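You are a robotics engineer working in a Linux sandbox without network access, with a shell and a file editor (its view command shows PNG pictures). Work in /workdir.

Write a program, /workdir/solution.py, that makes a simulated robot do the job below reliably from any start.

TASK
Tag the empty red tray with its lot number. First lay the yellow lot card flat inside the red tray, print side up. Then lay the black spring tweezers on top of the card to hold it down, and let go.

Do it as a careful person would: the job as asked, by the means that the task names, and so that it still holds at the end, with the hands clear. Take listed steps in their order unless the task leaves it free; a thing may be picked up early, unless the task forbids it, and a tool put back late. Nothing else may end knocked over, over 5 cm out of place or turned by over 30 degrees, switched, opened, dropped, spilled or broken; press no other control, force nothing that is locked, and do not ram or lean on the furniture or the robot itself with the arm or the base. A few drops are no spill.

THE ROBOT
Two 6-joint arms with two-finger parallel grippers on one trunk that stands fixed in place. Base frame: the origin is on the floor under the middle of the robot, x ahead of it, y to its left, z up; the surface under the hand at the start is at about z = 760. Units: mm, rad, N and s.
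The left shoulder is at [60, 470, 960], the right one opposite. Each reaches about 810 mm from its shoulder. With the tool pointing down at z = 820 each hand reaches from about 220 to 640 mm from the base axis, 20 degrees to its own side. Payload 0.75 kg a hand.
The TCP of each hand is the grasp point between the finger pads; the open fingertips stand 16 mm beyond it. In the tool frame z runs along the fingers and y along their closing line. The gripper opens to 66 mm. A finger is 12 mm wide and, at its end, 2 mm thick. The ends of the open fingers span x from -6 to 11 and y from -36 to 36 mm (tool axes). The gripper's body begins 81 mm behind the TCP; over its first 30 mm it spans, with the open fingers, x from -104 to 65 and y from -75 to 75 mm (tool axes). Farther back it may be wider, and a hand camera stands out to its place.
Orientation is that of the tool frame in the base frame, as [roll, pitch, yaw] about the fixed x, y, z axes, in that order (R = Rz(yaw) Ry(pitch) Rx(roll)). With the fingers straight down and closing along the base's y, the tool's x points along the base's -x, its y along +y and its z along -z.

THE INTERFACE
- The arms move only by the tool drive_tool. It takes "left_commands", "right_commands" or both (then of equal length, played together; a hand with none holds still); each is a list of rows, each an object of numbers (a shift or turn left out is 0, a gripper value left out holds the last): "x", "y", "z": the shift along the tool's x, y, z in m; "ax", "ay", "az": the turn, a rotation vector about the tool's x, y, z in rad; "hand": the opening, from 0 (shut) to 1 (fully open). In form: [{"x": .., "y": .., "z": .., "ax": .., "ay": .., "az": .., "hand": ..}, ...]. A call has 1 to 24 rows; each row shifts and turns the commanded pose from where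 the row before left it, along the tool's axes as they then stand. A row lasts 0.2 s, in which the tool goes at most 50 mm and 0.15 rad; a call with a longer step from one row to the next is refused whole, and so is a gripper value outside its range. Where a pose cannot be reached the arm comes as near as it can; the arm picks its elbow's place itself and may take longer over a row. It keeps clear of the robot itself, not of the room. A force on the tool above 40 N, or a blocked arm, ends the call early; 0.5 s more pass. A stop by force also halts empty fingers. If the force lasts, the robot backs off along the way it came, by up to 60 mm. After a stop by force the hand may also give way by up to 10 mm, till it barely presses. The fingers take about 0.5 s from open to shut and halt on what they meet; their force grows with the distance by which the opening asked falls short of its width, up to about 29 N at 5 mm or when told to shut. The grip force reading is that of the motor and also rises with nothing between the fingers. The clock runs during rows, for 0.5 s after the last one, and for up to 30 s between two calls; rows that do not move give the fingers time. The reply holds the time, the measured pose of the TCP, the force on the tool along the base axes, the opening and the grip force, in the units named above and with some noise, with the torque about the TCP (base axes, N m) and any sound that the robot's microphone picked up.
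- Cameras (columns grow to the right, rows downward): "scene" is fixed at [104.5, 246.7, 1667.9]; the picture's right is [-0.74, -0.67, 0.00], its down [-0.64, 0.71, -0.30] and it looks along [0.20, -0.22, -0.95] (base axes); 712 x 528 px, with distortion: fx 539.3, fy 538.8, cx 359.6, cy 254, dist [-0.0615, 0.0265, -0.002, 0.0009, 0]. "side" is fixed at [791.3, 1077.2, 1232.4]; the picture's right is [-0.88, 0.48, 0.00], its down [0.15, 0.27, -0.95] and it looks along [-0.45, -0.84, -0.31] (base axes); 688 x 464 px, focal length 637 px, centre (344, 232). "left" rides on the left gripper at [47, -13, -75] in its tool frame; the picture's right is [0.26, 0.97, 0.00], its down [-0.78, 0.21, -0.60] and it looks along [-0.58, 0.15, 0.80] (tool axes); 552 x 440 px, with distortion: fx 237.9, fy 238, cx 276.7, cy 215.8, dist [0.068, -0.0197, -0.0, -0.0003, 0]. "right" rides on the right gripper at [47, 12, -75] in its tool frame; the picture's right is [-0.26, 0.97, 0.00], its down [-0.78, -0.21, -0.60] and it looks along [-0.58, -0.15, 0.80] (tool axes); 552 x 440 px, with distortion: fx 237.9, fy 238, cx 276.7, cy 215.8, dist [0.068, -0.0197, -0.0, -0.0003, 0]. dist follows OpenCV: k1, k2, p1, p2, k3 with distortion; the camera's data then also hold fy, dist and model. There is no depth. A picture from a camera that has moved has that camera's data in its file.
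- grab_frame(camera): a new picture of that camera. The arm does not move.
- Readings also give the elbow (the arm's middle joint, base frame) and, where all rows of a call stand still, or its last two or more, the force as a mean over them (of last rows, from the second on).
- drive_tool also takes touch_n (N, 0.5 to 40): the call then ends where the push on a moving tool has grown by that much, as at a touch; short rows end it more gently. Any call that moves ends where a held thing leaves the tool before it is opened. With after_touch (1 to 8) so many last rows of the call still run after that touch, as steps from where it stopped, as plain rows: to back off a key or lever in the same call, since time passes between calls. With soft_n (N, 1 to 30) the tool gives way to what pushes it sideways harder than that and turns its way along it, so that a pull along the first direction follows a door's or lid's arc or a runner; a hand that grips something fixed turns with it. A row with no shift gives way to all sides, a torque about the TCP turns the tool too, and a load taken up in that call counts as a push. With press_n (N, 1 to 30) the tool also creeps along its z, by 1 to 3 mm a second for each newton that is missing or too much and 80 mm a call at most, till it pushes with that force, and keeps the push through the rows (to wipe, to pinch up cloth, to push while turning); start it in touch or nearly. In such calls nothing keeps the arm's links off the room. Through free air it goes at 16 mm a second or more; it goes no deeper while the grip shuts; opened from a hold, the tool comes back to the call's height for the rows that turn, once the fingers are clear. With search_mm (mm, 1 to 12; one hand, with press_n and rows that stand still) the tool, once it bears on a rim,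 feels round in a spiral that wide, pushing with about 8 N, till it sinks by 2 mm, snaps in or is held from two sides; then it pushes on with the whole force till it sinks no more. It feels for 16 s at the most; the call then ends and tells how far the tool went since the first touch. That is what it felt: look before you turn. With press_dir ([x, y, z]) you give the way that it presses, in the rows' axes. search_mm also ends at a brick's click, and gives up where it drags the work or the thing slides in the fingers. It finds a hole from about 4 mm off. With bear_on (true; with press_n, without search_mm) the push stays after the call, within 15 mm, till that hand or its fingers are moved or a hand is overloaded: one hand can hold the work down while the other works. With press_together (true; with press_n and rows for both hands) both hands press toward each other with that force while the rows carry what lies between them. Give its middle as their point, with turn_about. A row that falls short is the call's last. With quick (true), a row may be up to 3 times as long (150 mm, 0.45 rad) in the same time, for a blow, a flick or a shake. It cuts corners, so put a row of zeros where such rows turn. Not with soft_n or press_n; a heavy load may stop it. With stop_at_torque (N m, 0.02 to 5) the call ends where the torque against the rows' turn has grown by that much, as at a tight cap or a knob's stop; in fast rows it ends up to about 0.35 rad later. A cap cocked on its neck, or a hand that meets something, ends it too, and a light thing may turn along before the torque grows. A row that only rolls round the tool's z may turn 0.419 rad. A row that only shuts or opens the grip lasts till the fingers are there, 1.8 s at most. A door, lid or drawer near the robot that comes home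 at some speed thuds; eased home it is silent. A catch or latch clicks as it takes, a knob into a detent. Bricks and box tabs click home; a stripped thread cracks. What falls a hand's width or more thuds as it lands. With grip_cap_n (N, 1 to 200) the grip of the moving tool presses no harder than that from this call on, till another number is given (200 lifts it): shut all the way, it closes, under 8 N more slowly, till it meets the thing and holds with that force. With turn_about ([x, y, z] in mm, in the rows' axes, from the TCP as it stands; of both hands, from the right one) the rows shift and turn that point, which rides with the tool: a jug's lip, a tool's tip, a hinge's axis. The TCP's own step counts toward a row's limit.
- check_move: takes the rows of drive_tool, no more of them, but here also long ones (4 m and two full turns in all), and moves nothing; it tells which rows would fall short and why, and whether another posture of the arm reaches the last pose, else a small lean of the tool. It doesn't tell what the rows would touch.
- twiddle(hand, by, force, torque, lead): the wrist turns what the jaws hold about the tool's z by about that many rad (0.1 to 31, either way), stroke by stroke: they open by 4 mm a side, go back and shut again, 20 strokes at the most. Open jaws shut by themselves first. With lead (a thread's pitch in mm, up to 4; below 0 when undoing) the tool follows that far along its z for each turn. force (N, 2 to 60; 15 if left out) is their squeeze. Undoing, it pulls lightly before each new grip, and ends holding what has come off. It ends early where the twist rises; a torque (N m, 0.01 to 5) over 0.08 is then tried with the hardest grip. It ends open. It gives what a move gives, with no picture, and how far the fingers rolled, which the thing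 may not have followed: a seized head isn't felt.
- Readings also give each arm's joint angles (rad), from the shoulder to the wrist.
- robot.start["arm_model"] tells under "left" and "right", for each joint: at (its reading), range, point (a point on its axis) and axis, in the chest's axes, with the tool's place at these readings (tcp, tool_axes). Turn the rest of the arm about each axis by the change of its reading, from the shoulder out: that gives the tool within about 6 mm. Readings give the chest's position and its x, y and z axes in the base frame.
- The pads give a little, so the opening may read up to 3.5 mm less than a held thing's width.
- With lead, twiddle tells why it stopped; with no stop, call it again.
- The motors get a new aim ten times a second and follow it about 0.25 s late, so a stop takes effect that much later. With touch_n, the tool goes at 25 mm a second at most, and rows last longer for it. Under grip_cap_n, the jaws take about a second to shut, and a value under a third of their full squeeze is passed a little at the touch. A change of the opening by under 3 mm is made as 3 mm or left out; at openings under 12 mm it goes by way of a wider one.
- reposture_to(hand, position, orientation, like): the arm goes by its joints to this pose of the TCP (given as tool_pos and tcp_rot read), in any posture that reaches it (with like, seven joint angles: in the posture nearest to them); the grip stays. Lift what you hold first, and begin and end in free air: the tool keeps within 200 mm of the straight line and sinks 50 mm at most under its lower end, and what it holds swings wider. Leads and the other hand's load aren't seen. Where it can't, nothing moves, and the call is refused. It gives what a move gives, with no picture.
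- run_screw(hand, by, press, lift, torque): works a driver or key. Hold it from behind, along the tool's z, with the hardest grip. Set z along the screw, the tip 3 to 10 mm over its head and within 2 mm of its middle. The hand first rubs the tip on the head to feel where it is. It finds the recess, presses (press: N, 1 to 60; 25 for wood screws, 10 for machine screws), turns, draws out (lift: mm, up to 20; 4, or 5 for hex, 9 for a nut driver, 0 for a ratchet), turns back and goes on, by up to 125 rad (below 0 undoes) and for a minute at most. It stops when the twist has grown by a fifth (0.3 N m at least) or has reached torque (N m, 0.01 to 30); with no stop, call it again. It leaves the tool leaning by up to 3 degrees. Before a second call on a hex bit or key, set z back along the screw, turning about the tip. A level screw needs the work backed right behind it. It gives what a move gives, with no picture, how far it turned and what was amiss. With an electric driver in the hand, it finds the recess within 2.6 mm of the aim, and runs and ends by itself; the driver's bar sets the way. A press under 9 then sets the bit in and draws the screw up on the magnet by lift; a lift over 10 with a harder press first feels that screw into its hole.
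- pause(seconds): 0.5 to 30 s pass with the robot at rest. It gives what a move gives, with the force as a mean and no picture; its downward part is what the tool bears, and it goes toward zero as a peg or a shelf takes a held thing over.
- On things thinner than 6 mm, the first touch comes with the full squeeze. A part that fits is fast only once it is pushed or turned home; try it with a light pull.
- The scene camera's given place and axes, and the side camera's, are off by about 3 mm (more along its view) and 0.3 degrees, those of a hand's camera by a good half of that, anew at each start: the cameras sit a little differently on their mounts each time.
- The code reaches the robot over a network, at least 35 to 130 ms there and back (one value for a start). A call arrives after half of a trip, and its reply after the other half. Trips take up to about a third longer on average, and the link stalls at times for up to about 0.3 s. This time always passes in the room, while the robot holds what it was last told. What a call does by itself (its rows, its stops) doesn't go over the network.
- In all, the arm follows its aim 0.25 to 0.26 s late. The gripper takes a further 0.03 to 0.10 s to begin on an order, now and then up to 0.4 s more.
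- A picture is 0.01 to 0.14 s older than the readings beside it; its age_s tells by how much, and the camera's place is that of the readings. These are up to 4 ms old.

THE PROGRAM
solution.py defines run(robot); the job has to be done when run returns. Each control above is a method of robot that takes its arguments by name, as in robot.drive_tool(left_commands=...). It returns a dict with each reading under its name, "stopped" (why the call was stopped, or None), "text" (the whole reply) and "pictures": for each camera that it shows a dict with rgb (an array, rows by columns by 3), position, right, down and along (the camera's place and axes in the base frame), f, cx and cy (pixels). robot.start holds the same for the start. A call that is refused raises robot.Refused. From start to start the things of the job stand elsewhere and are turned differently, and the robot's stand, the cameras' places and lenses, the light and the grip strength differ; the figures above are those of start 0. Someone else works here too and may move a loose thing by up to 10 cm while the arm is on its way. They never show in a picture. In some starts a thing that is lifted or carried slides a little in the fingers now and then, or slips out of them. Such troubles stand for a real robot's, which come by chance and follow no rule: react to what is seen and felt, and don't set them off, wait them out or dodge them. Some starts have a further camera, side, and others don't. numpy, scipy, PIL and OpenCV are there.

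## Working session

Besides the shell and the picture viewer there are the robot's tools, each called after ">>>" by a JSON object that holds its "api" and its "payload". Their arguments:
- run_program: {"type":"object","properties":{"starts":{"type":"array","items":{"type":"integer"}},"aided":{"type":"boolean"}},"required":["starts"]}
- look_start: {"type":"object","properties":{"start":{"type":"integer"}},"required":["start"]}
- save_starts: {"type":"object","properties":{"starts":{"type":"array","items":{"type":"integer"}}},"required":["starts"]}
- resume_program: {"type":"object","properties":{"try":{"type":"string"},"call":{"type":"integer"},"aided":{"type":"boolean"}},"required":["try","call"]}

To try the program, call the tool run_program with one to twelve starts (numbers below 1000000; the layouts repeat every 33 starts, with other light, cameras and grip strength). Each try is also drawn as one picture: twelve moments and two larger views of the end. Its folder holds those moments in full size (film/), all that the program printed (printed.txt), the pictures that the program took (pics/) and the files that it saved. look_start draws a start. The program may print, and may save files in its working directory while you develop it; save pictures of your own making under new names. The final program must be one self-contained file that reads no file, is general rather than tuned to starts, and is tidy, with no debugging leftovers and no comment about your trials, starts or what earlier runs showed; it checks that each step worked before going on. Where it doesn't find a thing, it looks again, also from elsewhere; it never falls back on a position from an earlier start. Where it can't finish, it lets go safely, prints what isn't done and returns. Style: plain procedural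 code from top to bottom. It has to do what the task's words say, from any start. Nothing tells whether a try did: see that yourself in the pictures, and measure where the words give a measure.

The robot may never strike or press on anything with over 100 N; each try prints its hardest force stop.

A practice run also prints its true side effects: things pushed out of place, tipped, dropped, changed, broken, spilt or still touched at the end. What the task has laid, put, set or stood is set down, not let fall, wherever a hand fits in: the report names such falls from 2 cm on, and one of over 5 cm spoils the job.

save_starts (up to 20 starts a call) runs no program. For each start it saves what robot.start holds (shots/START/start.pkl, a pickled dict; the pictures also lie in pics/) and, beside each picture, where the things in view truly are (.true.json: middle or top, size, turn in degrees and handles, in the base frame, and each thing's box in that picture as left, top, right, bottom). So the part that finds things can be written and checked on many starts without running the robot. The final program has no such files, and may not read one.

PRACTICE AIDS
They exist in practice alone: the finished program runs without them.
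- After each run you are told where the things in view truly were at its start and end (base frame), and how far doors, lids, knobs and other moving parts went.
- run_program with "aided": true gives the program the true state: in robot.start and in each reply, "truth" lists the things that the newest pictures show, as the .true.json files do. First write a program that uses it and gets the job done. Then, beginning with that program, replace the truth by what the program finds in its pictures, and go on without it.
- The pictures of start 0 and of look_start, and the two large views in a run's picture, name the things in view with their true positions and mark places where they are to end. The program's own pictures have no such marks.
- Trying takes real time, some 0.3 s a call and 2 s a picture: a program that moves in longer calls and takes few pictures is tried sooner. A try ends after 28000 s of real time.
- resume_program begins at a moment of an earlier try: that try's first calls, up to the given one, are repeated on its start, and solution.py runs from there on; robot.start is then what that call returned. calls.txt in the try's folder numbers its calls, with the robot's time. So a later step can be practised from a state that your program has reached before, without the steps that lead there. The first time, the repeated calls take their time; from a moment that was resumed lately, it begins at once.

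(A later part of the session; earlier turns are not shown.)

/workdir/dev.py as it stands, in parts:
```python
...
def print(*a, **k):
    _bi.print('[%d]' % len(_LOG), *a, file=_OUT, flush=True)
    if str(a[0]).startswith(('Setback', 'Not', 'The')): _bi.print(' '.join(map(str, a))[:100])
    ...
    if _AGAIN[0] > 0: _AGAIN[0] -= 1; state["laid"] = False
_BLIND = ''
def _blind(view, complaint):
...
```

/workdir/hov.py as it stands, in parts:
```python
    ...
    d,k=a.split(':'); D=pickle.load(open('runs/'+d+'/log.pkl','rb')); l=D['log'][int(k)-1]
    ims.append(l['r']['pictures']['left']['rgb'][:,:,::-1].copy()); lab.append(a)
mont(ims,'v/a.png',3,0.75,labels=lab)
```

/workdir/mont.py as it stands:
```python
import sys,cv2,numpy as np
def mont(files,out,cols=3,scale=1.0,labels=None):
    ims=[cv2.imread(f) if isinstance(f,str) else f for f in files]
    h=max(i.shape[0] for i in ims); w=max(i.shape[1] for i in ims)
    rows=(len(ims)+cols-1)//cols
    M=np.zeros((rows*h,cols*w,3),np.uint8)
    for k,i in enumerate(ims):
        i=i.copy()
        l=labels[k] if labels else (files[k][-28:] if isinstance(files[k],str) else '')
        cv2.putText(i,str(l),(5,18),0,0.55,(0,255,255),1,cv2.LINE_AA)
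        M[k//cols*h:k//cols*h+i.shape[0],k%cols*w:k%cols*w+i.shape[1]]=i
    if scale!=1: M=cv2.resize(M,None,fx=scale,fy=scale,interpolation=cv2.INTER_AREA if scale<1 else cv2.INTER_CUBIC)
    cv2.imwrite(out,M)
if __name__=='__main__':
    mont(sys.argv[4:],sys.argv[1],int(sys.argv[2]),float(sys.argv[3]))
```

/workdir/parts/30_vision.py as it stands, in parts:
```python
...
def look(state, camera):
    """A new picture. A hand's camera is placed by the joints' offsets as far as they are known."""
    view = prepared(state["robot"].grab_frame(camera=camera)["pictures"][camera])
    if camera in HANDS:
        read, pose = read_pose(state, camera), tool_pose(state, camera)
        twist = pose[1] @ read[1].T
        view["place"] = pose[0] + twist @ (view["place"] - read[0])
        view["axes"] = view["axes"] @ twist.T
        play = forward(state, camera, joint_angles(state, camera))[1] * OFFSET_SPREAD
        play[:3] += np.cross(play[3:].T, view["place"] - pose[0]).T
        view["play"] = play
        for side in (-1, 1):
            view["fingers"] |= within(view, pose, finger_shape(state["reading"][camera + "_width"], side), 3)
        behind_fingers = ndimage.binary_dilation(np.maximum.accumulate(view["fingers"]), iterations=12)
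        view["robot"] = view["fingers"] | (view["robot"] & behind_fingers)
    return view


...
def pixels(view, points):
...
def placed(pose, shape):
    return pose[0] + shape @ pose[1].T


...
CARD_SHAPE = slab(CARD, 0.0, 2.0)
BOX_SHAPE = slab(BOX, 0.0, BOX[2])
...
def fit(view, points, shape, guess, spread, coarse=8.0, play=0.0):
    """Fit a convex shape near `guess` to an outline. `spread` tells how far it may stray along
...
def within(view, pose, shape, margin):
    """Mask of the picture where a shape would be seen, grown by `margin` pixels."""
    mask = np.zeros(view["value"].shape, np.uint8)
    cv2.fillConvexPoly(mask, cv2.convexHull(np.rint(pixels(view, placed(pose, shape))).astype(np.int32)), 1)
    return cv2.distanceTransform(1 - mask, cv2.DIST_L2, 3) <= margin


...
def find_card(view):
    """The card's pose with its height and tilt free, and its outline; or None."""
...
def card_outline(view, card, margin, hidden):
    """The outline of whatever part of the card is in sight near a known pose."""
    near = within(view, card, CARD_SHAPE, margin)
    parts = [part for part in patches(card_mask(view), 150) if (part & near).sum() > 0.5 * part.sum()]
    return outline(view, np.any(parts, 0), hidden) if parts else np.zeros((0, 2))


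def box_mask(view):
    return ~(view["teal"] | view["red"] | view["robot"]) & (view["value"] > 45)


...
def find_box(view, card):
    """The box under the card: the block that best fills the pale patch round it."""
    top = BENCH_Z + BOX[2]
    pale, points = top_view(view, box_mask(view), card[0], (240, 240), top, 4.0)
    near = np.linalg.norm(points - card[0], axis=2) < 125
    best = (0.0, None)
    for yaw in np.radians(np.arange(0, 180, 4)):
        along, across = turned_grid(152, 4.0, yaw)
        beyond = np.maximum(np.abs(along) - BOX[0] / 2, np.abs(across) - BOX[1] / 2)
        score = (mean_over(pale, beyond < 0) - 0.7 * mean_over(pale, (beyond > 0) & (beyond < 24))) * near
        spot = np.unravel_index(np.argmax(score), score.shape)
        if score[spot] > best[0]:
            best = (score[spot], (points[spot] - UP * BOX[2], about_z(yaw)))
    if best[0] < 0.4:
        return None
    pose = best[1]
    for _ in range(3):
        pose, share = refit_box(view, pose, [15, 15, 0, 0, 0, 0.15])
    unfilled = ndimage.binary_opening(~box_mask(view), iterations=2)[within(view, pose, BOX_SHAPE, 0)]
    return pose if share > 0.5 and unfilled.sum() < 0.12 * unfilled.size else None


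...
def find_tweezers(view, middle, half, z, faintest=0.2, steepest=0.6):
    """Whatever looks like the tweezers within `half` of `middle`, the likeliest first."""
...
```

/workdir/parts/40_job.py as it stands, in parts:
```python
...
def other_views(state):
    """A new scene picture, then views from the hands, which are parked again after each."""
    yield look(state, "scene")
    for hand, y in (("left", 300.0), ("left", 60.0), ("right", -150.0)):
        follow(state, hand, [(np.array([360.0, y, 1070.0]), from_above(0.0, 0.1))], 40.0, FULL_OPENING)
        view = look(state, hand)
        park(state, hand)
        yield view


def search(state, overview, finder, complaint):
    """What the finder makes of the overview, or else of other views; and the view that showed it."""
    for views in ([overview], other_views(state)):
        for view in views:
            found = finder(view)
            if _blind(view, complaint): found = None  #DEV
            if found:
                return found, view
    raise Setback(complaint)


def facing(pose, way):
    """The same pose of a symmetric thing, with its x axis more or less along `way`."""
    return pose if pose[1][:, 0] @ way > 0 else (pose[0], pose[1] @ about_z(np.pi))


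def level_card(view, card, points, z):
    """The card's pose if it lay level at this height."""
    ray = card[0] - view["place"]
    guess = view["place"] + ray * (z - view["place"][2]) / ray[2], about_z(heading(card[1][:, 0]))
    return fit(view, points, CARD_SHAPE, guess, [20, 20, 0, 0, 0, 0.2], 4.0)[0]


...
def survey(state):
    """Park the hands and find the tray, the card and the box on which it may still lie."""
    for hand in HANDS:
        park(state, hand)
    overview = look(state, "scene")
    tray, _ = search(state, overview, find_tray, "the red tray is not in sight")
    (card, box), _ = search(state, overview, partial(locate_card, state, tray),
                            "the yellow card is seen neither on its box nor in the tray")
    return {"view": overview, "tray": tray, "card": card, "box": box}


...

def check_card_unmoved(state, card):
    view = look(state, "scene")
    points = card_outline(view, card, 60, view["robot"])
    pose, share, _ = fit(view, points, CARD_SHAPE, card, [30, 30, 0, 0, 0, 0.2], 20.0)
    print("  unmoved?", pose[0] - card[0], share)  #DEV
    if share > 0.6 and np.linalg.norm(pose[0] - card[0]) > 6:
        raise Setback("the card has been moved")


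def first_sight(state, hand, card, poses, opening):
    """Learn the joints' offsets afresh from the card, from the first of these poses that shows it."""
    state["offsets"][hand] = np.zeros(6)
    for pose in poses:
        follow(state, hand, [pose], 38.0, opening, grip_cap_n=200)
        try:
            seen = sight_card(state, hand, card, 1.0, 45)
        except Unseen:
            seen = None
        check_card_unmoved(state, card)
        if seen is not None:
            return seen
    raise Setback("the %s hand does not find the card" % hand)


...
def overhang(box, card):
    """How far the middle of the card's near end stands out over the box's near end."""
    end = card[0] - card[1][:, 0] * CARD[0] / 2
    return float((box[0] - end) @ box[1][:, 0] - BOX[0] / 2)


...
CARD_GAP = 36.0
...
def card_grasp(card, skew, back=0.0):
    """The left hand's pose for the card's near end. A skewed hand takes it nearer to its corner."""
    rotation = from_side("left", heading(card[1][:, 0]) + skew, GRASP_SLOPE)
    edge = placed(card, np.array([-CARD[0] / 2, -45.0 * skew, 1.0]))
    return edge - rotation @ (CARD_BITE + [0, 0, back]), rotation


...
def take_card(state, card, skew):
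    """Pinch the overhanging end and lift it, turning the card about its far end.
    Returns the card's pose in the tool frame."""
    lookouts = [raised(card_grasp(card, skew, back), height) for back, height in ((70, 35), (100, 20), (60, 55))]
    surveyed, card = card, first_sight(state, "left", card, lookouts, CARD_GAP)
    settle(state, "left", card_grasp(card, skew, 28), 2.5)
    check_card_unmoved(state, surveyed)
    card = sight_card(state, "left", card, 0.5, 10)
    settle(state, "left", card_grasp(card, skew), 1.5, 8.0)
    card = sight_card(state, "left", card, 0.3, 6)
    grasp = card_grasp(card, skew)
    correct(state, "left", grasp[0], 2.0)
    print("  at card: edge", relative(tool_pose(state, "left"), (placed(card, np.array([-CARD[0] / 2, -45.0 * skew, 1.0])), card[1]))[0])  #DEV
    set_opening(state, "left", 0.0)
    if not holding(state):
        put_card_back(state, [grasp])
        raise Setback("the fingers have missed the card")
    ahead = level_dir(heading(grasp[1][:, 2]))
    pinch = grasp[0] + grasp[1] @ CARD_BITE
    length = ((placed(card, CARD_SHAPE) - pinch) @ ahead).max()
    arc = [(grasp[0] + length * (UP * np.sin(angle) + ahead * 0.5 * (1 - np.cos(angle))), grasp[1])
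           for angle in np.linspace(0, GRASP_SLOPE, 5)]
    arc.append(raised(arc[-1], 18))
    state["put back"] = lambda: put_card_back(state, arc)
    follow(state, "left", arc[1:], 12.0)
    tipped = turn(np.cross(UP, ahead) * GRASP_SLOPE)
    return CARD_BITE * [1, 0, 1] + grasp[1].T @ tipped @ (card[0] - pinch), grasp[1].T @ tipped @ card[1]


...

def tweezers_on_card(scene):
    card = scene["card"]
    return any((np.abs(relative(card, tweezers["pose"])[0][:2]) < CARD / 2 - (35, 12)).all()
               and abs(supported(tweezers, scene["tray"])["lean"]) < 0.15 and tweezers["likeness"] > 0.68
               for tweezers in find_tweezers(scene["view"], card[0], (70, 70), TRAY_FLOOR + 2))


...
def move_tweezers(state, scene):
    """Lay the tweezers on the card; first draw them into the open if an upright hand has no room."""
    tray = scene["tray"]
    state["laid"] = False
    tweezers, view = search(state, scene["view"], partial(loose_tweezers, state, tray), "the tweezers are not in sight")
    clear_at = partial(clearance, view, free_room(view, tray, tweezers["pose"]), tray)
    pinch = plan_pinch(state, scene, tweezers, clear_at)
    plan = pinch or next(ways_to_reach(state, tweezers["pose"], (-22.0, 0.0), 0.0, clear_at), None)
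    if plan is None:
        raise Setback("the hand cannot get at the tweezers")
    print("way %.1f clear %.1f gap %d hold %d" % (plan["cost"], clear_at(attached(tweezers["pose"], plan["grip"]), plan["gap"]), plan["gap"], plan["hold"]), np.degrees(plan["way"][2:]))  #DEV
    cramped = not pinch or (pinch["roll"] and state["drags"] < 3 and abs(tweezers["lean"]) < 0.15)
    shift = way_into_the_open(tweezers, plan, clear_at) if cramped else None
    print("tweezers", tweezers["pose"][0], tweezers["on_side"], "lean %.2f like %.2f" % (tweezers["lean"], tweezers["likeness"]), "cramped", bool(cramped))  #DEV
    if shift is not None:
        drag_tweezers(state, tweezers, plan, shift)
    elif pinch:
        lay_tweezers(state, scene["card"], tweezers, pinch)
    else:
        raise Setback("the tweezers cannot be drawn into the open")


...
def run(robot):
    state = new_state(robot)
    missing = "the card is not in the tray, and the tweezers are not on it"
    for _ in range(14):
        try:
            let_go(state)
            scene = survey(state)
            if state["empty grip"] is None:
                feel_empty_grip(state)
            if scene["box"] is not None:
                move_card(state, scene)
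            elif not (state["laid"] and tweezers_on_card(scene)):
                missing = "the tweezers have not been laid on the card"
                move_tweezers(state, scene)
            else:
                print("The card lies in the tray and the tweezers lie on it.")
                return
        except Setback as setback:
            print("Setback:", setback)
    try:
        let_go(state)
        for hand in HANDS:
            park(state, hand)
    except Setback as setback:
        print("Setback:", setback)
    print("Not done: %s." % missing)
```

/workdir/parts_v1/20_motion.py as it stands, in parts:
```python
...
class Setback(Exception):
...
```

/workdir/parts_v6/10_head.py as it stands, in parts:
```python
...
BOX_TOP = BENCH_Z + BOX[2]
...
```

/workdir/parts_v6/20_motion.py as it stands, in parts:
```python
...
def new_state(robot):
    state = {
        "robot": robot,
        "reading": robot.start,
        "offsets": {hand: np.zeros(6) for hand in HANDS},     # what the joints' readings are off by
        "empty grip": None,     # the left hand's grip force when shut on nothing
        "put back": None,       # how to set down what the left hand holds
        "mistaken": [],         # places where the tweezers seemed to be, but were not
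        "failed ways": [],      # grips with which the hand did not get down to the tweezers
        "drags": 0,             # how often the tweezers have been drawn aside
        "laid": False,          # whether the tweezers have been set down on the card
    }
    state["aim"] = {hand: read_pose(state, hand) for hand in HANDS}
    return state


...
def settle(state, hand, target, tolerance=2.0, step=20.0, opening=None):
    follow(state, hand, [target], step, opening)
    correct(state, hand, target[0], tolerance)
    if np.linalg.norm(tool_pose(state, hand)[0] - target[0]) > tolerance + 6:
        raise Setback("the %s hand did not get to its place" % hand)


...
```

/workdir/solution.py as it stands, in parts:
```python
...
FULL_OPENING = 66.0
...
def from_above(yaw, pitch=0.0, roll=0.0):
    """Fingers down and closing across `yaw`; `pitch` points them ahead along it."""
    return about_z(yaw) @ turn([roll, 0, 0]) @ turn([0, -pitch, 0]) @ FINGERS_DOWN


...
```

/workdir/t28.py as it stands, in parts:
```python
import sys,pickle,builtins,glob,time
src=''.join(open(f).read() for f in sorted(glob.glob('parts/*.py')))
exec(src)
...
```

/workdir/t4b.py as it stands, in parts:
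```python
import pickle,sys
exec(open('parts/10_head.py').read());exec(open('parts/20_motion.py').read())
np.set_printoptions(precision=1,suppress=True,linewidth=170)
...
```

>>> {"api": "run_program", "payload": {"starts": [180,3,15], "aided": true}}

```text
start 180: the program ran to its end; ended at 418 s after 212 calls; force stops 0; side effects: none; picture: runs/035_start180/film.png
truly, at the start (base frame, mm): lot 041 route card middle [520.0, -183.0, 827.0], turned -90.0 degrees; red reject tray top [498.0, 1.0, 764.0], turned -9.0 degrees; tweezers middle [531.0, 208.0, 761.0], turned 94.0 degrees; box of nitrile gloves middle [520.0, -243.0, 793.0], turned -90.0 degrees; bench lamp switch middle [642.0, -130.0, 1090.0], turned to 12.0 degrees (shut -12.0, open 12.0); red reject tray middle [498.0, 1.0, 780.0], turned -9.0 degrees; tweezer leg middle [531.0, 204.0, 770.0], turned to 10.6 degrees (shut 11.0, open 0.0); tare key middle [628.0, 60.0, 786.0], slid to -0.0 (shut 0.0, open 2.0); cardboard cover sheet middle [566.0, -621.0, 803.0], turned -90.0 degrees; plastic separator sheet middle [529.0, -651.0, 800.0], turned -90.0 degrees; reject stamp middle [820.0, -110.0, 795.0], turned -90.0 degrees
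truly, at the end (base frame, mm): lot 041 route card middle [520.0, -183.0, 827.0], turned -90.0 degrees; red reject tray top [498.0, 1.0, 764.0], turned -9.0 degrees; tweezers middle [531.0, 208.0, 761.0], turned 94.0 degrees; plastic separator sheet middle [529.0, -651.0, 800.0], turned -90.0 degrees; cardboard cover sheet middle [566.0, -621.0, 803.0], turned -90.0 degrees
truly, parts that move: bench lamp switch turns from -12 (shut) to 12 (open) degrees: 12 at the start, 12 to 12 on the way, 12 at the end; tweezer leg turns from 11 (shut) to 0 (open) degrees: 10.6 at the start, 10.6 to 10.6 on the way, 10.6 at the end; tare key slides from 0 (shut) to 2 (open) mm: -0 at the start, -0 to -0 on the way, -0 at the end
Setback: the yellow card is seen neither on its box nor in the tray
Setback: the yellow card is seen neither on its box nor in the tray
Setback: the yellow card is seen neither on its box nor in the tray
Setback: the yellow card is seen neither on its box nor in the tray
Setback: the yellow card is seen neither on its box nor in the tray
Setback: the yellow card is seen neither on its box nor in the tray
Setback: the yellow card is seen neither on its box nor in the tray
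Setback: the yellow card is seen neither on its box nor in the tray
Setback: the yellow card is seen neither on its box nor in the tray
Setback: the yellow card is seen neither on its box nor in the tray
Setback: the yellow card is seen neither on its box nor in the tray
Setback: the yellow card is seen neither on its box nor in the tray
Setback: the yellow card is seen neither on its box nor in the tray
Setback: the yellow card is seen neither on its box nor in the tray
Not done: the card is not in the tray, and the tweezers are not on it.

start 3: the program ran to its end; ended at 600 s after 281 calls; force stops 0; side effects: none; picture: runs/035_start3/film.png
truly, at the start (base frame, mm): lot 041 route card middle [420.0, -183.0, 827.0], turned -90.0 degrees; red reject tray top [356.0, 24.0, 764.0], turned 172.0 degrees; tweezers middle [432.0, 208.0, 761.0], turned -48.0 degrees; bench lamp switch middle [542.0, -130.0, 1090.0], turned to 12.0 degrees (shut -12.0, open 12.0); red reject tray middle [356.0, 24.0, 780.0], turned 172.0 degrees; box of nitrile gloves middle [420.0, -243.0, 793.0], turned -90.0 degrees; tweezer leg middle [429.0, 210.0, 770.0], turned to 10.6 degrees (shut 11.0, open 0.0); tare key middle [528.0, 60.0, 786.0], slid to -0.0 (shut 0.0, open 2.0)
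truly, at the end (base frame, mm): lot 041 route card middle [420.0, -183.0, 827.0], turned -90.0 degrees; red reject tray top [356.0, 24.0, 764.0], turned 172.0 degrees; tweezers middle [432.0, 208.0, 761.0], turned -48.0 degrees; plastic separator sheet middle [430.0, -651.0, 800.0], turned -90.0 degrees; circuit board panel middle [365.0, -485.0, 769.0], turned 179.0 degrees; cardboard cover sheet middle [467.0, -621.0, 803.0], turned -90.0 degrees; plastic separator sheet middle [448.0, -655.0, 779.0], turned -90.0 degrees; circuit board panel middle [540.0, -485.0, 769.0], turned 180.0 degrees
truly, parts that move: bench lamp switch turns from -12 (shut) to 12 (open) degrees: 12 at the start, 12 to 12 on the way, 12 at the end; tweezer leg turns from 11 (shut) to 0 (open) degrees: 10.6 at the start, 10.6 to 10.6 on the way, 10.6 at the end; tare key slides from 0 (shut) to 2 (open) mm: -0 at the start, -0 to -0 on the way, -0 at the end
Setback: the card has been moved
Setback: the card has been moved
Setback: the card has been moved
Setback: the card has been moved
Setback: the card has been moved
Setback: the card has been moved
Setback: the card has been moved
Setback: the card has been moved
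Setback: the card has been moved
Setback: the card has been moved
Setback: the card has been moved
Setback: the card has been moved
Setback: the card has been moved
Setback: the card has been moved
Not done: the card is not in the tray, and the tweezers are not on it.

start 15: the program ran to its end; ended at 416 s after 212 calls; force stops 0; side effects: none; picture: runs/035_start15/film.png
truly, at the start (base frame, mm): lot 041 route card middle [520.0, -183.0, 827.0], turned -90.0 degrees; red reject tray top [498.0, 1.0, 764.0], turned -9.0 degrees; tweezers middle [531.0, 208.0, 761.0], turned 94.0 degrees; red reject tray middle [498.0, 1.0, 780.0], turned -9.0 degrees; tweezer leg middle [531.0, 204.0, 770.0], turned to 10.6 degrees (shut 11.0, open 0.0); tare key middle [628.0, 60.0, 786.0], slid to -0.0 (shut 0.0, open 2.0); bench lamp switch middle [643.0, -130.0, 1090.0], turned to 12.0 degrees (shut -12.0, open 12.0); box of nitrile gloves middle [520.0, -243.0, 793.0], turned -90.0 degrees; bench scale middle [750.0, 140.0, 786.0], turned -90.0 degrees
truly, at the end (base frame, mm): lot 041 route card middle [520.0, -183.0, 827.0], turned -90.0 degrees; red reject tray top [498.0, 1.0, 764.0], turned -9.0 degrees; tweezers middle [531.0, 208.0, 761.0], turned 94.0 degrees; plastic separator sheet middle [530.0, -651.0, 800.0], turned -90.0 degrees; cardboard cover sheet middle [567.0, -621.0, 803.0], turned -90.0 degrees
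truly, parts that move: tweezer leg turns from 11 (shut) to 0 (open) degrees: 10.6 at the start, 10.6 to 10.6 on the way, 10.6 at the end; tare key slides from 0 (shut) to 2 (open) mm: -0 at the start, -0 to -0 on the way, -0 at the end; bench lamp switch turns from -12 (shut) to 12 (open) degrees: 12 at the start, 12 to 12 on the way, 12 at the end
Setback: the yellow card is seen neither on its box nor in the tray
Setback: the yellow card is seen neither on its box nor in the tray
Setback: the yellow card is seen neither on its box nor in the tray
Setback: the yellow card is seen neither on its box nor in the tray
Setback: the yellow card is seen neither on its box nor in the tray
Setback: the yellow card is seen neither on its box nor in the tray
Setback: the yellow card is seen neither on its box nor in the tray
Setback: the yellow card is seen neither on its box nor in the tray
Setback: the yellow card is seen neither on its box nor in the tray
Setback: the yellow card is seen neither on its box nor in the tray
Setback: the yellow card is seen neither on its box nor in the tray
Setback: the yellow card is seen neither on its box nor in the tray
Setback: the yellow card is seen neither on its box nor in the tray
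Setback: the yellow card is seen neither on its box nor in the tray
Not done: the card is not in the tray, and the tweezers are not on it.
```

```bash
cd /workdir && head -12 runs/035_start180/trace.txt; head -14 runs/035_start3/trace.txt; ls runs/035_start3/pics | head -20; ls runs/035_start180/pics | head -12; python3 - <<'E'
from PIL import Image
import glob,numpy as np
rows=[]
for r in ['035_start180','035_start3']:
    f=[x for x in sorted(glob.glob(f'runs/{r}/pics/*.png')) if ('left' in x or 'right' in x) and '000_' not in x][:5]
    print(f)
    rows.append(np.hstack([np.array(Image.open(x).convert('RGB')) for x in (f[2],f[3],f[4])]))
Image.fromarray(np.vstack(rows)).save('v/a.png')
E
```

```text
[0] start keys True
[7] survey tray [497.34 -20.53 760.  ] 169 card [ 518.55 -184.61  797.93] room -130.4
[8] survey tray [497.34 -20.53 760.  ] 169 card [ 518.37 -184.77  799.87] room -130.4
[14] survey tray [497.34 -20.53 760.  ] 169 card [ 535.45 -230.12  789.41] room -188.2
[17] survey tray [497.34 -20.53 760.  ] 169 card [ 527.39 -178.01  837.21] room -114.5
[17] Setback: the yellow card is seen neither on its box nor in the tray
[22] survey tray [497.27 -20.56 760.  ] 169 card [ 518.43 -184.73  799.65] room -130.4
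[23] survey tray [497.27 -20.56 760.  ] 169 card [ 518.28 -184.75  801.08] room -130.3
[29] survey tray [497.27 -20.56 760.  ] 169 card [ 534.62 -229.89  789.65] room -182.3
[32] survey tray [497.27 -20.56 760.  ] 169 card [ 527.25 -177.79  838.26] room -117.5
[32] Setback: the yellow card is seen neither on its box nor in the tray
[37] survey tray [497.44 -20.51 760.  ] 169 card [ 518.25 -184.73  801.42] room -130.3
[0] start keys True
[10] survey tray [367.84   8.35 760.  ] 82 card [ 420.39 -178.88  829.05] room -149.5
[11] survey tray [367.84   8.35 760.  ] 82 card [ 420.38 -178.88  829.05] room -149.5
[17] survey tray [367.84   8.35 760.  ] 82 card [ 423.29 -199.66  820.83] room -195.0
[20] survey tray [367.84   8.35 760.  ] 82 card [ 428.44 -176.01  831.58] room -135.7
[21] empty grip 25.2 0.0
[21] card: overhang 15.8 askew 0.4 skew 0.0
[23]   sight left 363 share 0.99 off 8.3 thing [ 1.87 -2.25  0.  ] offsets [-0.47 -0.18  0.67  0.13 -0.76  0.98]
[24]   unmoved? [-10.47  -2.1    0.  ] 1.0
[24] Setback: the card has been moved
[33] survey tray [372.91   8.31 760.  ] 83 card [ 420.39 -178.87  828.94] room -151.0
[34] survey tray [372.91   8.31 760.  ] 83 card [ 420.38 -178.87  828.94] room -151.0
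[40] survey tray [372.91   8.31 760.  ] 83 card [ 432.63 -197.52  822.28] room -194.9
[43] survey tray [372.91   8.31 760.  ] 83 card [ 428.61 -176.03  831.08] room -138.3
000_left.json
000_left.png
000_right.json
000_right.png
000_scene.json
000_scene.png
000_side.json
000_side.png
004_scene.json
004_scene.png
005_scene.json
005_scene.png
007_left.json
007_left.png
011_left.json
011_left.png
014_scene.json
014_scene.png
016_left.json
016_left.png
000_left.json
000_left.png
000_right.json
000_right.png
000_scene.json
000_scene.png
000_side.json
000_side.png
004_scene.json
004_scene.png
005_scene.json
005_scene.png
['runs/035_start180/pics/007_left.png', 'runs/035_start180/pics/012_left.png', 'runs/035_start180/pics/016_left.png', 'runs/035_start180/pics/020_right.png', 'runs/035_start180/pics/026_left.png']
['runs/035_start3/pics/007_left.png', 'runs/035_start3/pics/011_left.png', 'runs/035_start3/pics/016_left.png', 'runs/035_start3/pics/020_left.png', 'runs/035_start3/pics/024_right.png']
```

View /workdir/v/a.png

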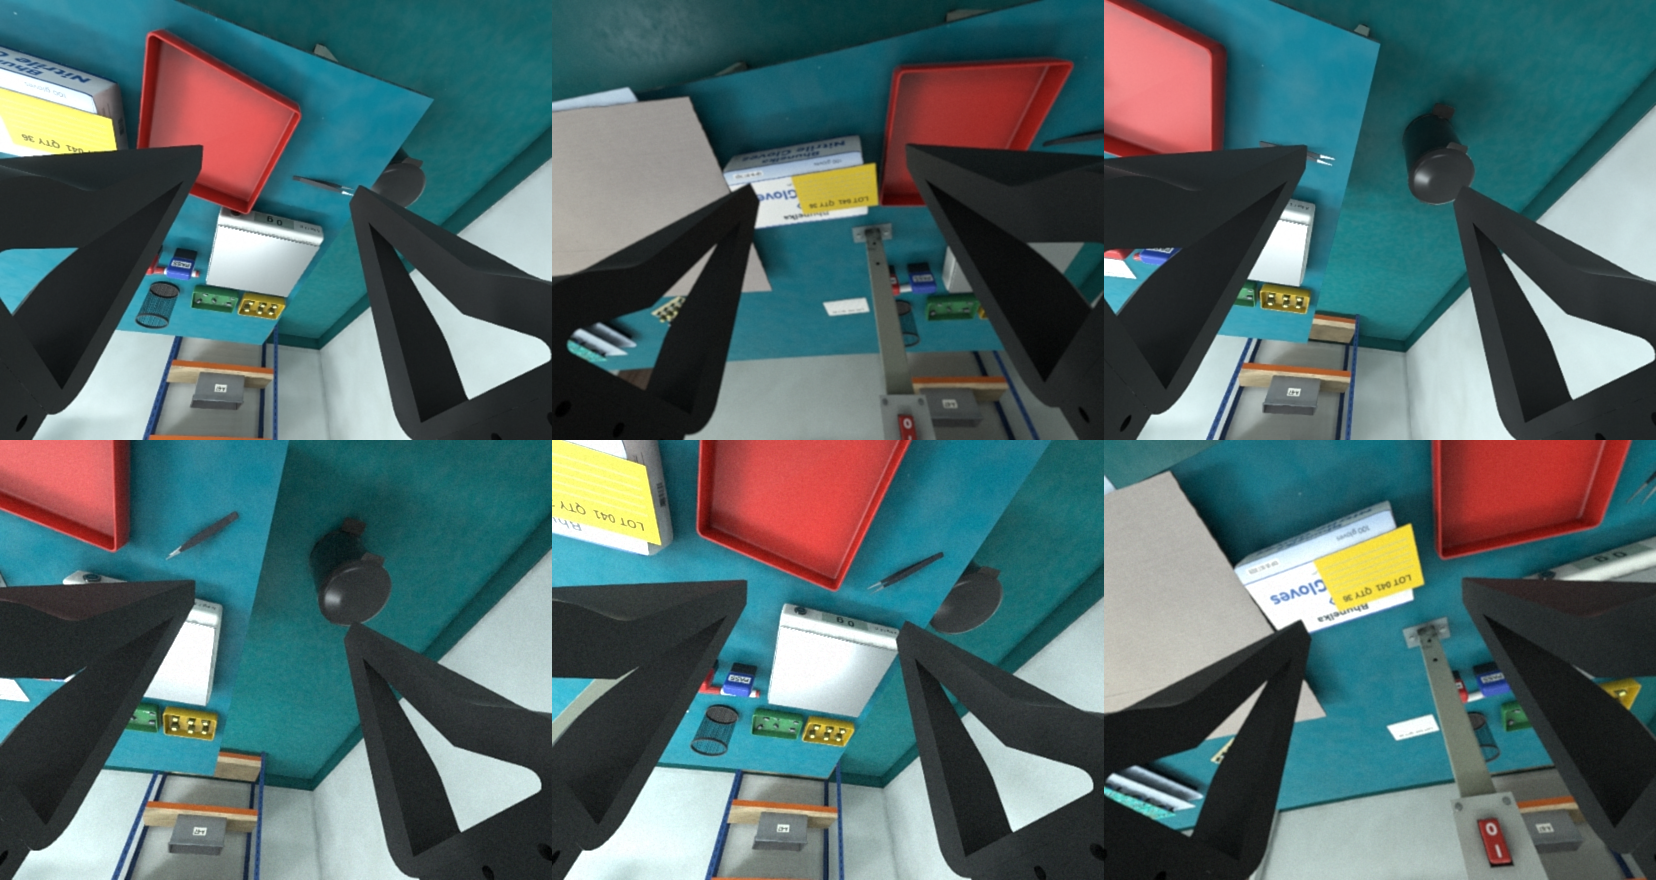

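```bash
cd /workdir && cat hov.py; cat > t29.py <<'E'
import sys,pickle,builtins,glob,time
src=''.join(open(f).read() for f in sorted(glob.glob('parts/*.py')))
exec(src)
def print(*a,**k): pass
P=builtins.print
np.set_printoptions(precision=2,suppress=True,linewidth=200)
from PIL import Image
tiles=[]
for run in sys.argv[1:]:
    L=pickle.load(open(f'runs/{run}/log.pkl','rb'))
    class R:
        start=L['start']
        def grab_frame(s,camera): return s.out
    r=R(); st=new_state(r); n=0
    for e in L['log']:
        if e['call']=='grab_frame' and e['args']['camera']=='right':
            r.out=e['r']; st['reading']=e['last']
            v=look(st,'right'); im=np.ascontiguousarray(e['r']['pictures']['right']['rgb'].copy())
            f=find_card(v)
            if f is None: P(run,'no card'); break
            card=level_card(v,*f,BOX_TOP)
            _rf=refit_box; got=[]
            def refit_box(*a):
                o=_rf(*a); got.append((a[1],o)); return o
            box=find_box(v,card); refit_box=_rf
            P(run,card[0],box and box[0],[(g[0][0],g[1][0][0],g[1][1]) for g in got])
            if got:
                for pose,c in ((got[0][0],(255,255,0)),(got[-1][1][0],(255,0,255))):
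                    cv2.polylines(im,[cv2.convexHull(np.rint(pixels(v,placed(pose,BOX_SHAPE))).astype(np.int32))],True,c,1)
                un=ndimage.binary_opening(~box_mask(v),iterations=2)[within(v,pose,BOX_SHAPE,0)].mean(); P('unfilled',un)
                b=facing(pose,np.array([0,-1.,0])); P('overhang',overhang(b,facing(card,b[1][:,0])))
            tiles.append(np.vstack([im,np.repeat(box_mask(v)[...,None],3,2).astype(np.uint8)*255])); break
Image.fromarray(np.hstack(tiles)).save('v/a.png')
E
python3 t29.py 035_start180 035_start15 035_start3
```

```text
import sys,glob,pickle,numpy as np,cv2
from mont import mont
ims=[];lab=[]
for a in sys.argv[1:]:
    d,k=a.split(':'); D=pickle.load(open('runs/'+d+'/log.pkl','rb')); l=D['log'][int(k)-1]
    ims.append(l['r']['pictures']['left']['rgb'][:,:,::-1].copy()); lab.append(a)
mont(ims,'v/a.png',3,0.75,labels=lab)
035_start180 [ 535.45 -179.21  826.  ] None [(array([ 535.45, -211.21,  760.  ]), array([ 535.12, -216.09,  760.  ]), 0.8549019607843137), (array([ 535.12, -216.09,  760.  ]), array([ 534.8 , -219.58,  760.  ]), 0.833976833976834), (array([ 534.8 , -219.58,  760.  ]), array([ 533.06, -239.29,  760.  ]), 0.9652509652509652)]
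unfilled 0.1462237365133447
overhang 16.052263148164442
035_start15 [ 531.2  -178.73  826.  ] None [(array([ 523.2 , -218.73,  760.  ]), array([ 528.25, -239.03,  760.  ]), 1.0), (array([ 528.25, -239.03,  760.  ]), array([ 528.46, -239.15,  760.  ]), 0.9555555555555556), (array([ 528.46, -239.15,  760.  ]), array([ 528.46, -239.15,  760.  ]), 0.9555555555555556)]
unfilled 0.16585594013096353
overhang 16.413817581177327
035_start3 [ 430.58 -176.73  826.  ] [ 436.03 -236.29  760.  ] [(array([ 426.58, -216.73,  760.  ]), array([ 436.03, -236.22,  760.  ]), 0.9535714285714286), (array([ 436.03, -236.22,  760.  ]), array([ 436.03, -236.29,  760.  ]), 0.9270833333333334), (array([ 436.03, -236.29,  760.  ]), array([ 436.03, -236.29,  760.  ]), 0.9270833333333334)]
unfilled 0.0706183915411727
overhang 15.786271689158937
```

View /workdir/v/a.png

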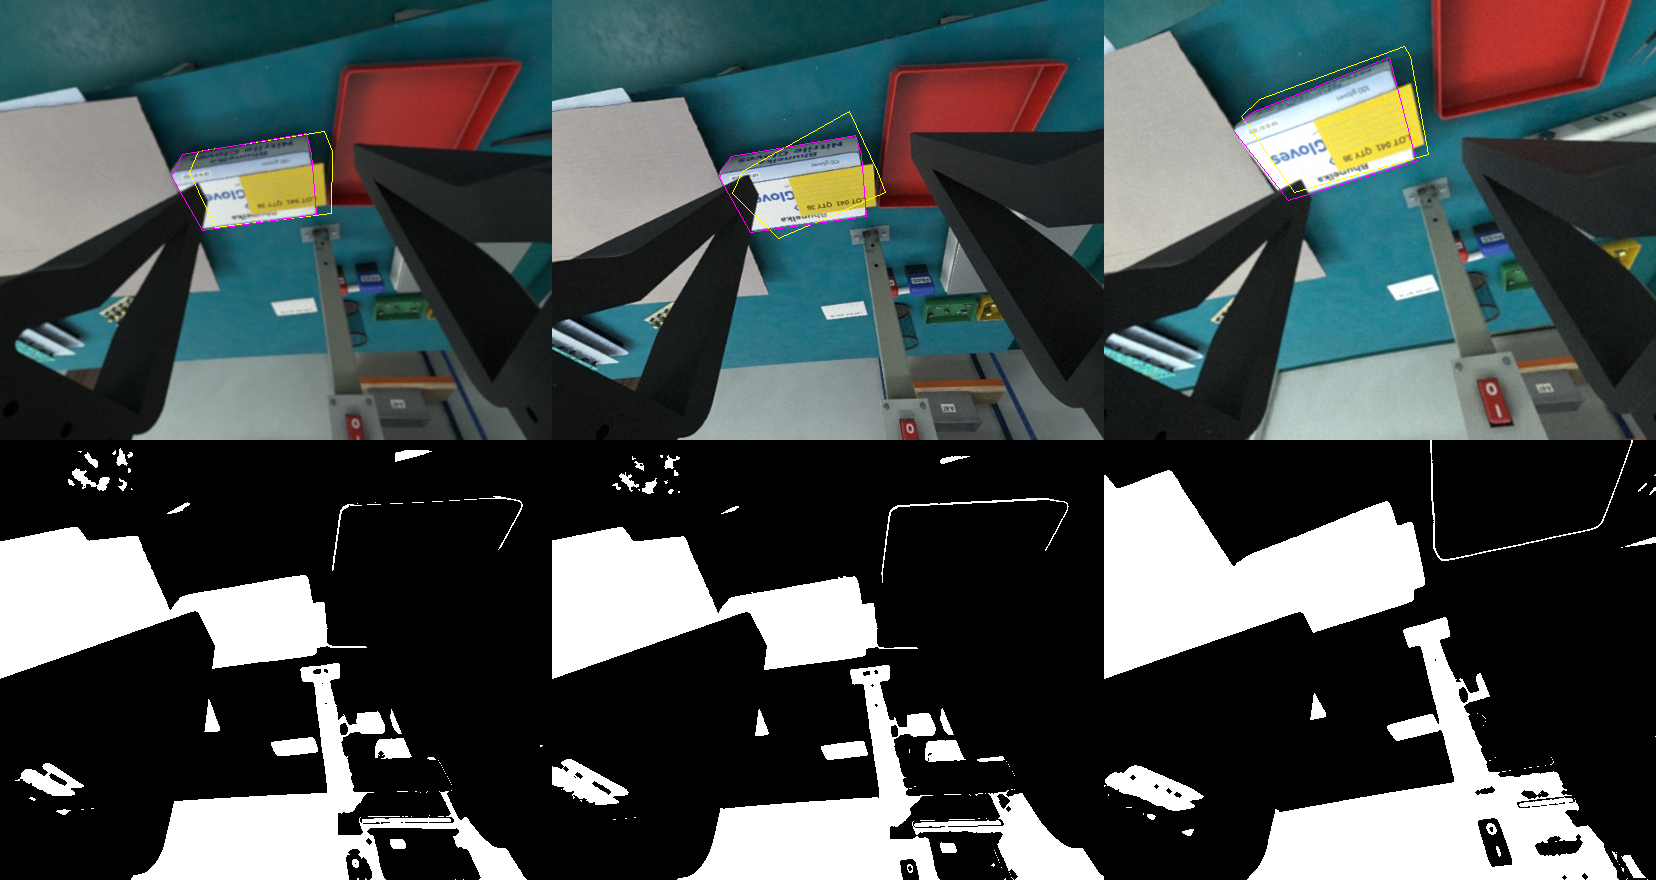

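```bash
cd /workdir && python3 - <<'E'
p='parts/30_vision.py'; s=open(p).read()
s=s.replace('''    for _ in range(3):
        pose, share = refit_box(view, pose, [15, 15, 0, 0, 0, 0.15])
    unfilled = ndimage.binary_opening(~box_mask(view), iterations=2)[within(view, pose, BOX_SHAPE, 0)]
    return pose if share > 0.5 and unfilled.sum() < 0.12 * unfilled.size else None
''','''    for _ in range(5):
        pose, share = refit_box(view, pose, [15, 15, 0, 0, 0, 0.15])
    ground = ndimage.binary_opening(view["teal"] | view["red"], iterations=2)[within(view, pose, BOX_SHAPE, 0)]
    return pose if share > 0.5 and ground.sum() < 0.1 * ground.size else None
''')
open(p,'w').write(s)
p='parts/40_job.py'; s=open(p).read()
s=s.replace('from_above(0.0, 0.1))], 40.0, FULL_OPENING)','from_above(0.0, 0.2))], 40.0, FULL_OPENING)')
a=s.index('def check_card_unmoved'); b=s.index('def first_sight')
s=s[:a]+'''def check_card_unmoved(state, card):
    """Compare the card in a new scene picture with the card in the overview."""
    (before, then, _), (after, now, _) = (
        fit(view, card_outline(view, card, 60, view["robot"]), CARD_SHAPE, card, [30, 30, 0, 0, 0, 0.2], 20.0)
        for view in (state["overview"], look(state, "scene")))
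    print("  unmoved?", after[0] - before[0], then, now)  #DEV
    if min(then, now) > 0.6 and np.linalg.norm(after[0] - before[0]) > 6:
        raise Setback("the card has been moved")


'''+s[b:]
s=s.replace('''def search(state, overview, finder, complaint):''','''def search(state, finder, complaint):''').replace('for views in ([overview], other_views(state)):','for views in ([state["overview"]], other_views(state)):')
s=s.replace('''    overview = look(state, "scene")
    tray, _ = search(state, overview, find_tray, "the red tray is not in sight")
    (card, box), _ = search(state, overview, partial(locate_card, state, tray),
                            "the yellow card is seen neither on its box nor in the tray")
    return {"view": overview, "tray": tray, "card": card, "box": box}
''','''    state["overview"] = look(state, "scene")
    tray, _ = search(state, find_tray, "the red tray is not in sight")
    (card, box), _ = search(state, partial(locate_card, state, tray),
                            "the yellow card is seen neither on its box nor in the tray")
    return {"tray": tray, "card": card, "box": box}
''')
s=s.replace('''    surveyed, card = card, first_sight(state, "left", card, lookouts, CARD_GAP)
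    settle(state, "left", card_grasp(card, skew, 28), 2.5)
    check_card_unmoved(state, surveyed)
''','''    card = first_sight(state, "left", card, lookouts, CARD_GAP)
    settle(state, "left", card_grasp(card, skew, 28), 2.5)
    check_card_unmoved(state, card)
''')
s=s.replace('def tweezers_on_card(scene):','def tweezers_on_card(state, scene):').replace('find_tweezers(scene["view"], card[0]','find_tweezers(state["overview"], card[0]').replace('tweezers_on_card(scene))','tweezers_on_card(state, scene))')
s=s.replace('search(state, scene["view"], partial(loose','search(state, partial(loose')
open(p,'w').write(s)
p='parts/20_motion.py'; s=open(p).read()
s=s.replace('''        "empty grip": None, ''','''        "overview": None,       # the newest scene picture with both hands parked
        "empty grip": None, ''')
open(p,'w').write(s)
E
grep -n '\["view"\]' parts/*; sed -i "s/^_BLIND = ''/_BLIND = 'yellow card,red tray,tweezers'/" dev.py; sh build.sh; sed -i "s/^_BLIND = .*/_BLIND = ''/" dev.py; grep -n "_BLIND =" solution.py
```

```text
1363:_BLIND = 'yellow card,red tray,tweezers'
```

>>> {"api": "run_program", "payload": {"starts": [180,3,7], "aided": true}}

```text
start 180: the program ran to its end; ended at 1076 s after 520 calls; force stops 0; side effects: none; picture: runs/036_start180/film.png
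truly, at the start (base frame, mm): lot 041 route card middle [520.0, -183.0, 827.0], turned -90.0 degrees; red reject tray top [498.0, 1.0, 764.0], turned -9.0 degrees; tweezers middle [531.0, 208.0, 761.0], turned 94.0 degrees; box of nitrile gloves middle [520.0, -243.0, 793.0], turned -90.0 degrees; bench lamp switch middle [642.0, -130.0, 1090.0], turned to 12.0 degrees (shut -12.0, open 12.0); red reject tray middle [498.0, 1.0, 780.0], turned -9.0 degrees; tweezer leg middle [531.0, 204.0, 770.0], turned to 10.6 degrees (shut 11.0, open 0.0); tare key middle [628.0, 60.0, 786.0], slid to -0.0 (shut 0.0, open 2.0); cardboard cover sheet middle [566.0, -621.0, 803.0], turned -90.0 degrees; plastic separator sheet middle [529.0, -651.0, 800.0], turned -90.0 degrees; reject stamp middle [820.0, -110.0, 795.0], turned -90.0 degrees
truly, at the end (base frame, mm): lot 041 route card middle [499.0, -25.0, 765.0], turned -82.0 degrees; red reject tray top [499.0, 0.0, 764.0], turned -9.0 degrees; tweezers middle [501.0, -19.0, 771.0], turned 90.0 degrees; plastic separator sheet middle [529.0, -651.0, 800.0], turned -90.0 degrees; cardboard cover sheet middle [566.0, -621.0, 803.0], turned -90.0 degrees
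truly, parts that move: bench lamp switch turns from -12 (shut) to 12 (open) degrees: 12 at the start, 12 to 12 on the way, 12 at the end; tweezer leg turns from 11 (shut) to 0 (open) degrees: 10.6 at the start, -0 to 10.7 on the way, 10.7 at the end; tare key slides from 0 (shut) to 2 (open) mm: -0 at the start, -0 to -0 on the way, -0 at the end
Setback: the tweezers are no longer where they were
Setback: the left arm was stopped: stopped in row 4 (left hand): the held thing left the tool; the c
Setback: the left arm was stopped: stopped in row 5 (left hand): the held thing left the tool; the c
Setback: the tweezers cannot be drawn into the open
Setback: the left hand does not see the card where it was
Setback: the left arm was stopped: stopped in row 9 (left hand): the held thing left the tool; the c
Setback: the left hand does not see the card where it was
Not done: the tweezers have not been laid on the card.

start 3: the program ran to its end; ended at 240 s after 121 calls; force stops 0; side effects: none; picture: runs/036_start3/film.png
truly, at the start (base frame, mm): lot 041 route card middle [420.0, -183.0, 827.0], turned -90.0 degrees; red reject tray top [356.0, 24.0, 764.0], turned 172.0 degrees; tweezers middle [432.0, 208.0, 761.0], turned -48.0 degrees; bench lamp switch middle [542.0, -130.0, 1090.0], turned to 12.0 degrees (shut -12.0, open 12.0); red reject tray middle [356.0, 24.0, 780.0], turned 172.0 degrees; box of nitrile gloves middle [420.0, -243.0, 793.0], turned -90.0 degrees; tweezer leg middle [429.0, 210.0, 770.0], turned to 10.6 degrees (shut 11.0, open 0.0); tare key middle [528.0, 60.0, 786.0], slid to -0.0 (shut 0.0, open 2.0)
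truly, at the end (base frame, mm): lot 041 route card middle [368.0, 7.0, 765.0], turned -100.0 degrees; red reject tray top [356.0, 24.0, 764.0], turned 172.0 degrees; tweezers middle [369.0, 8.0, 767.0], turned -100.0 degrees; plastic separator sheet middle [430.0, -651.0, 800.0], turned -90.0 degrees; cardboard cover sheet middle [467.0, -621.0, 803.0], turned -90.0 degrees; circuit board panel middle [365.0, -485.0, 769.0], turned 179.0 degrees; plastic separator sheet middle [448.0, -655.0, 779.0], turned -90.0 degrees; circuit board panel middle [540.0, -485.0, 769.0], turned 180.0 degrees
truly, parts that move: bench lamp switch turns from -12 (shut) to 12 (open) degrees: 12 at the start, 12 to 12 on the way, 12 at the end; tweezer leg turns from 11 (shut) to 0 (open) degrees: 10.6 at the start, 9.4 to 10.6 on the way, 10.6 at the end; tare key slides from 0 (shut) to 2 (open) mm: -0 at the start, -0 to -0 on the way, -0 at the end
Setback: the yellow card is seen neither on its box nor in the tray
The card lies in the tray and the tweezers lie on it.

start 7: the program ran to its end; ended at 226 s after 127 calls; force stops 0; side effects: none; picture: runs/036_start7/film.png
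truly, at the start (base frame, mm): lot 041 route card middle [420.0, -33.0, 827.0], turned -90.0 degrees; red reject tray top [396.0, 145.0, 764.0], turned -7.0 degrees; tweezers middle [403.0, 334.0, 761.0], turned -54.0 degrees; bench lamp switch middle [542.0, 20.0, 1090.0], turned to 12.0 degrees (shut -12.0, open 12.0); tweezer leg middle [401.0, 337.0, 770.0], turned to 10.6 degrees (shut 11.0, open 0.0); tare key middle [528.0, 210.0, 786.0], slid to -0.0 (shut 0.0, open 2.0); red reject tray middle [396.0, 145.0, 780.0], turned -7.0 degrees; box of nitrile gloves middle [420.0, -93.0, 793.0], turned -90.0 degrees; bench scale middle [650.0, 290.0, 786.0], turned -90.0 degrees
truly, at the end (base frame, mm): lot 041 route card middle [397.0, 128.0, 765.0], turned -97.0 degrees; red reject tray top [396.0, 145.0, 764.0], turned -6.0 degrees; tweezers middle [395.0, 133.0, 767.0], turned -97.0 degrees; plastic separator sheet middle [430.0, -501.0, 800.0], turned -90.0 degrees; plastic separator sheet middle [448.0, -505.0, 779.0], turned -90.0 degrees; cardboard cover sheet middle [467.0, -471.0, 803.0], turned -90.0 degrees; circuit board panel middle [365.0, -335.0, 769.0], turned 179.0 degrees; rear panel of the work mat middle [477.0, -884.0, 773.0], turned 77.0 degrees
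truly, parts that move: bench lamp switch turns from -12 (shut) to 12 (open) degrees: 12 at the start, 12 to 12 on the way, 12 at the end; tweezer leg turns from 11 (shut) to 0 (open) degrees: 10.6 at the start, 7 to 10.7 on the way, 10.6 at the end; tare key slides from 0 (shut) to 2 (open) mm: -0 at the start, -0 to -0 on the way, -0 at the end; top pedestal drawer slides from 0 (shut) to 455 (open) mm: 0 at the start, 0 to 0 on the way, 0 at the end
Setback: the card has been moved
The card lies in the tray and the tweezers lie on it.
```

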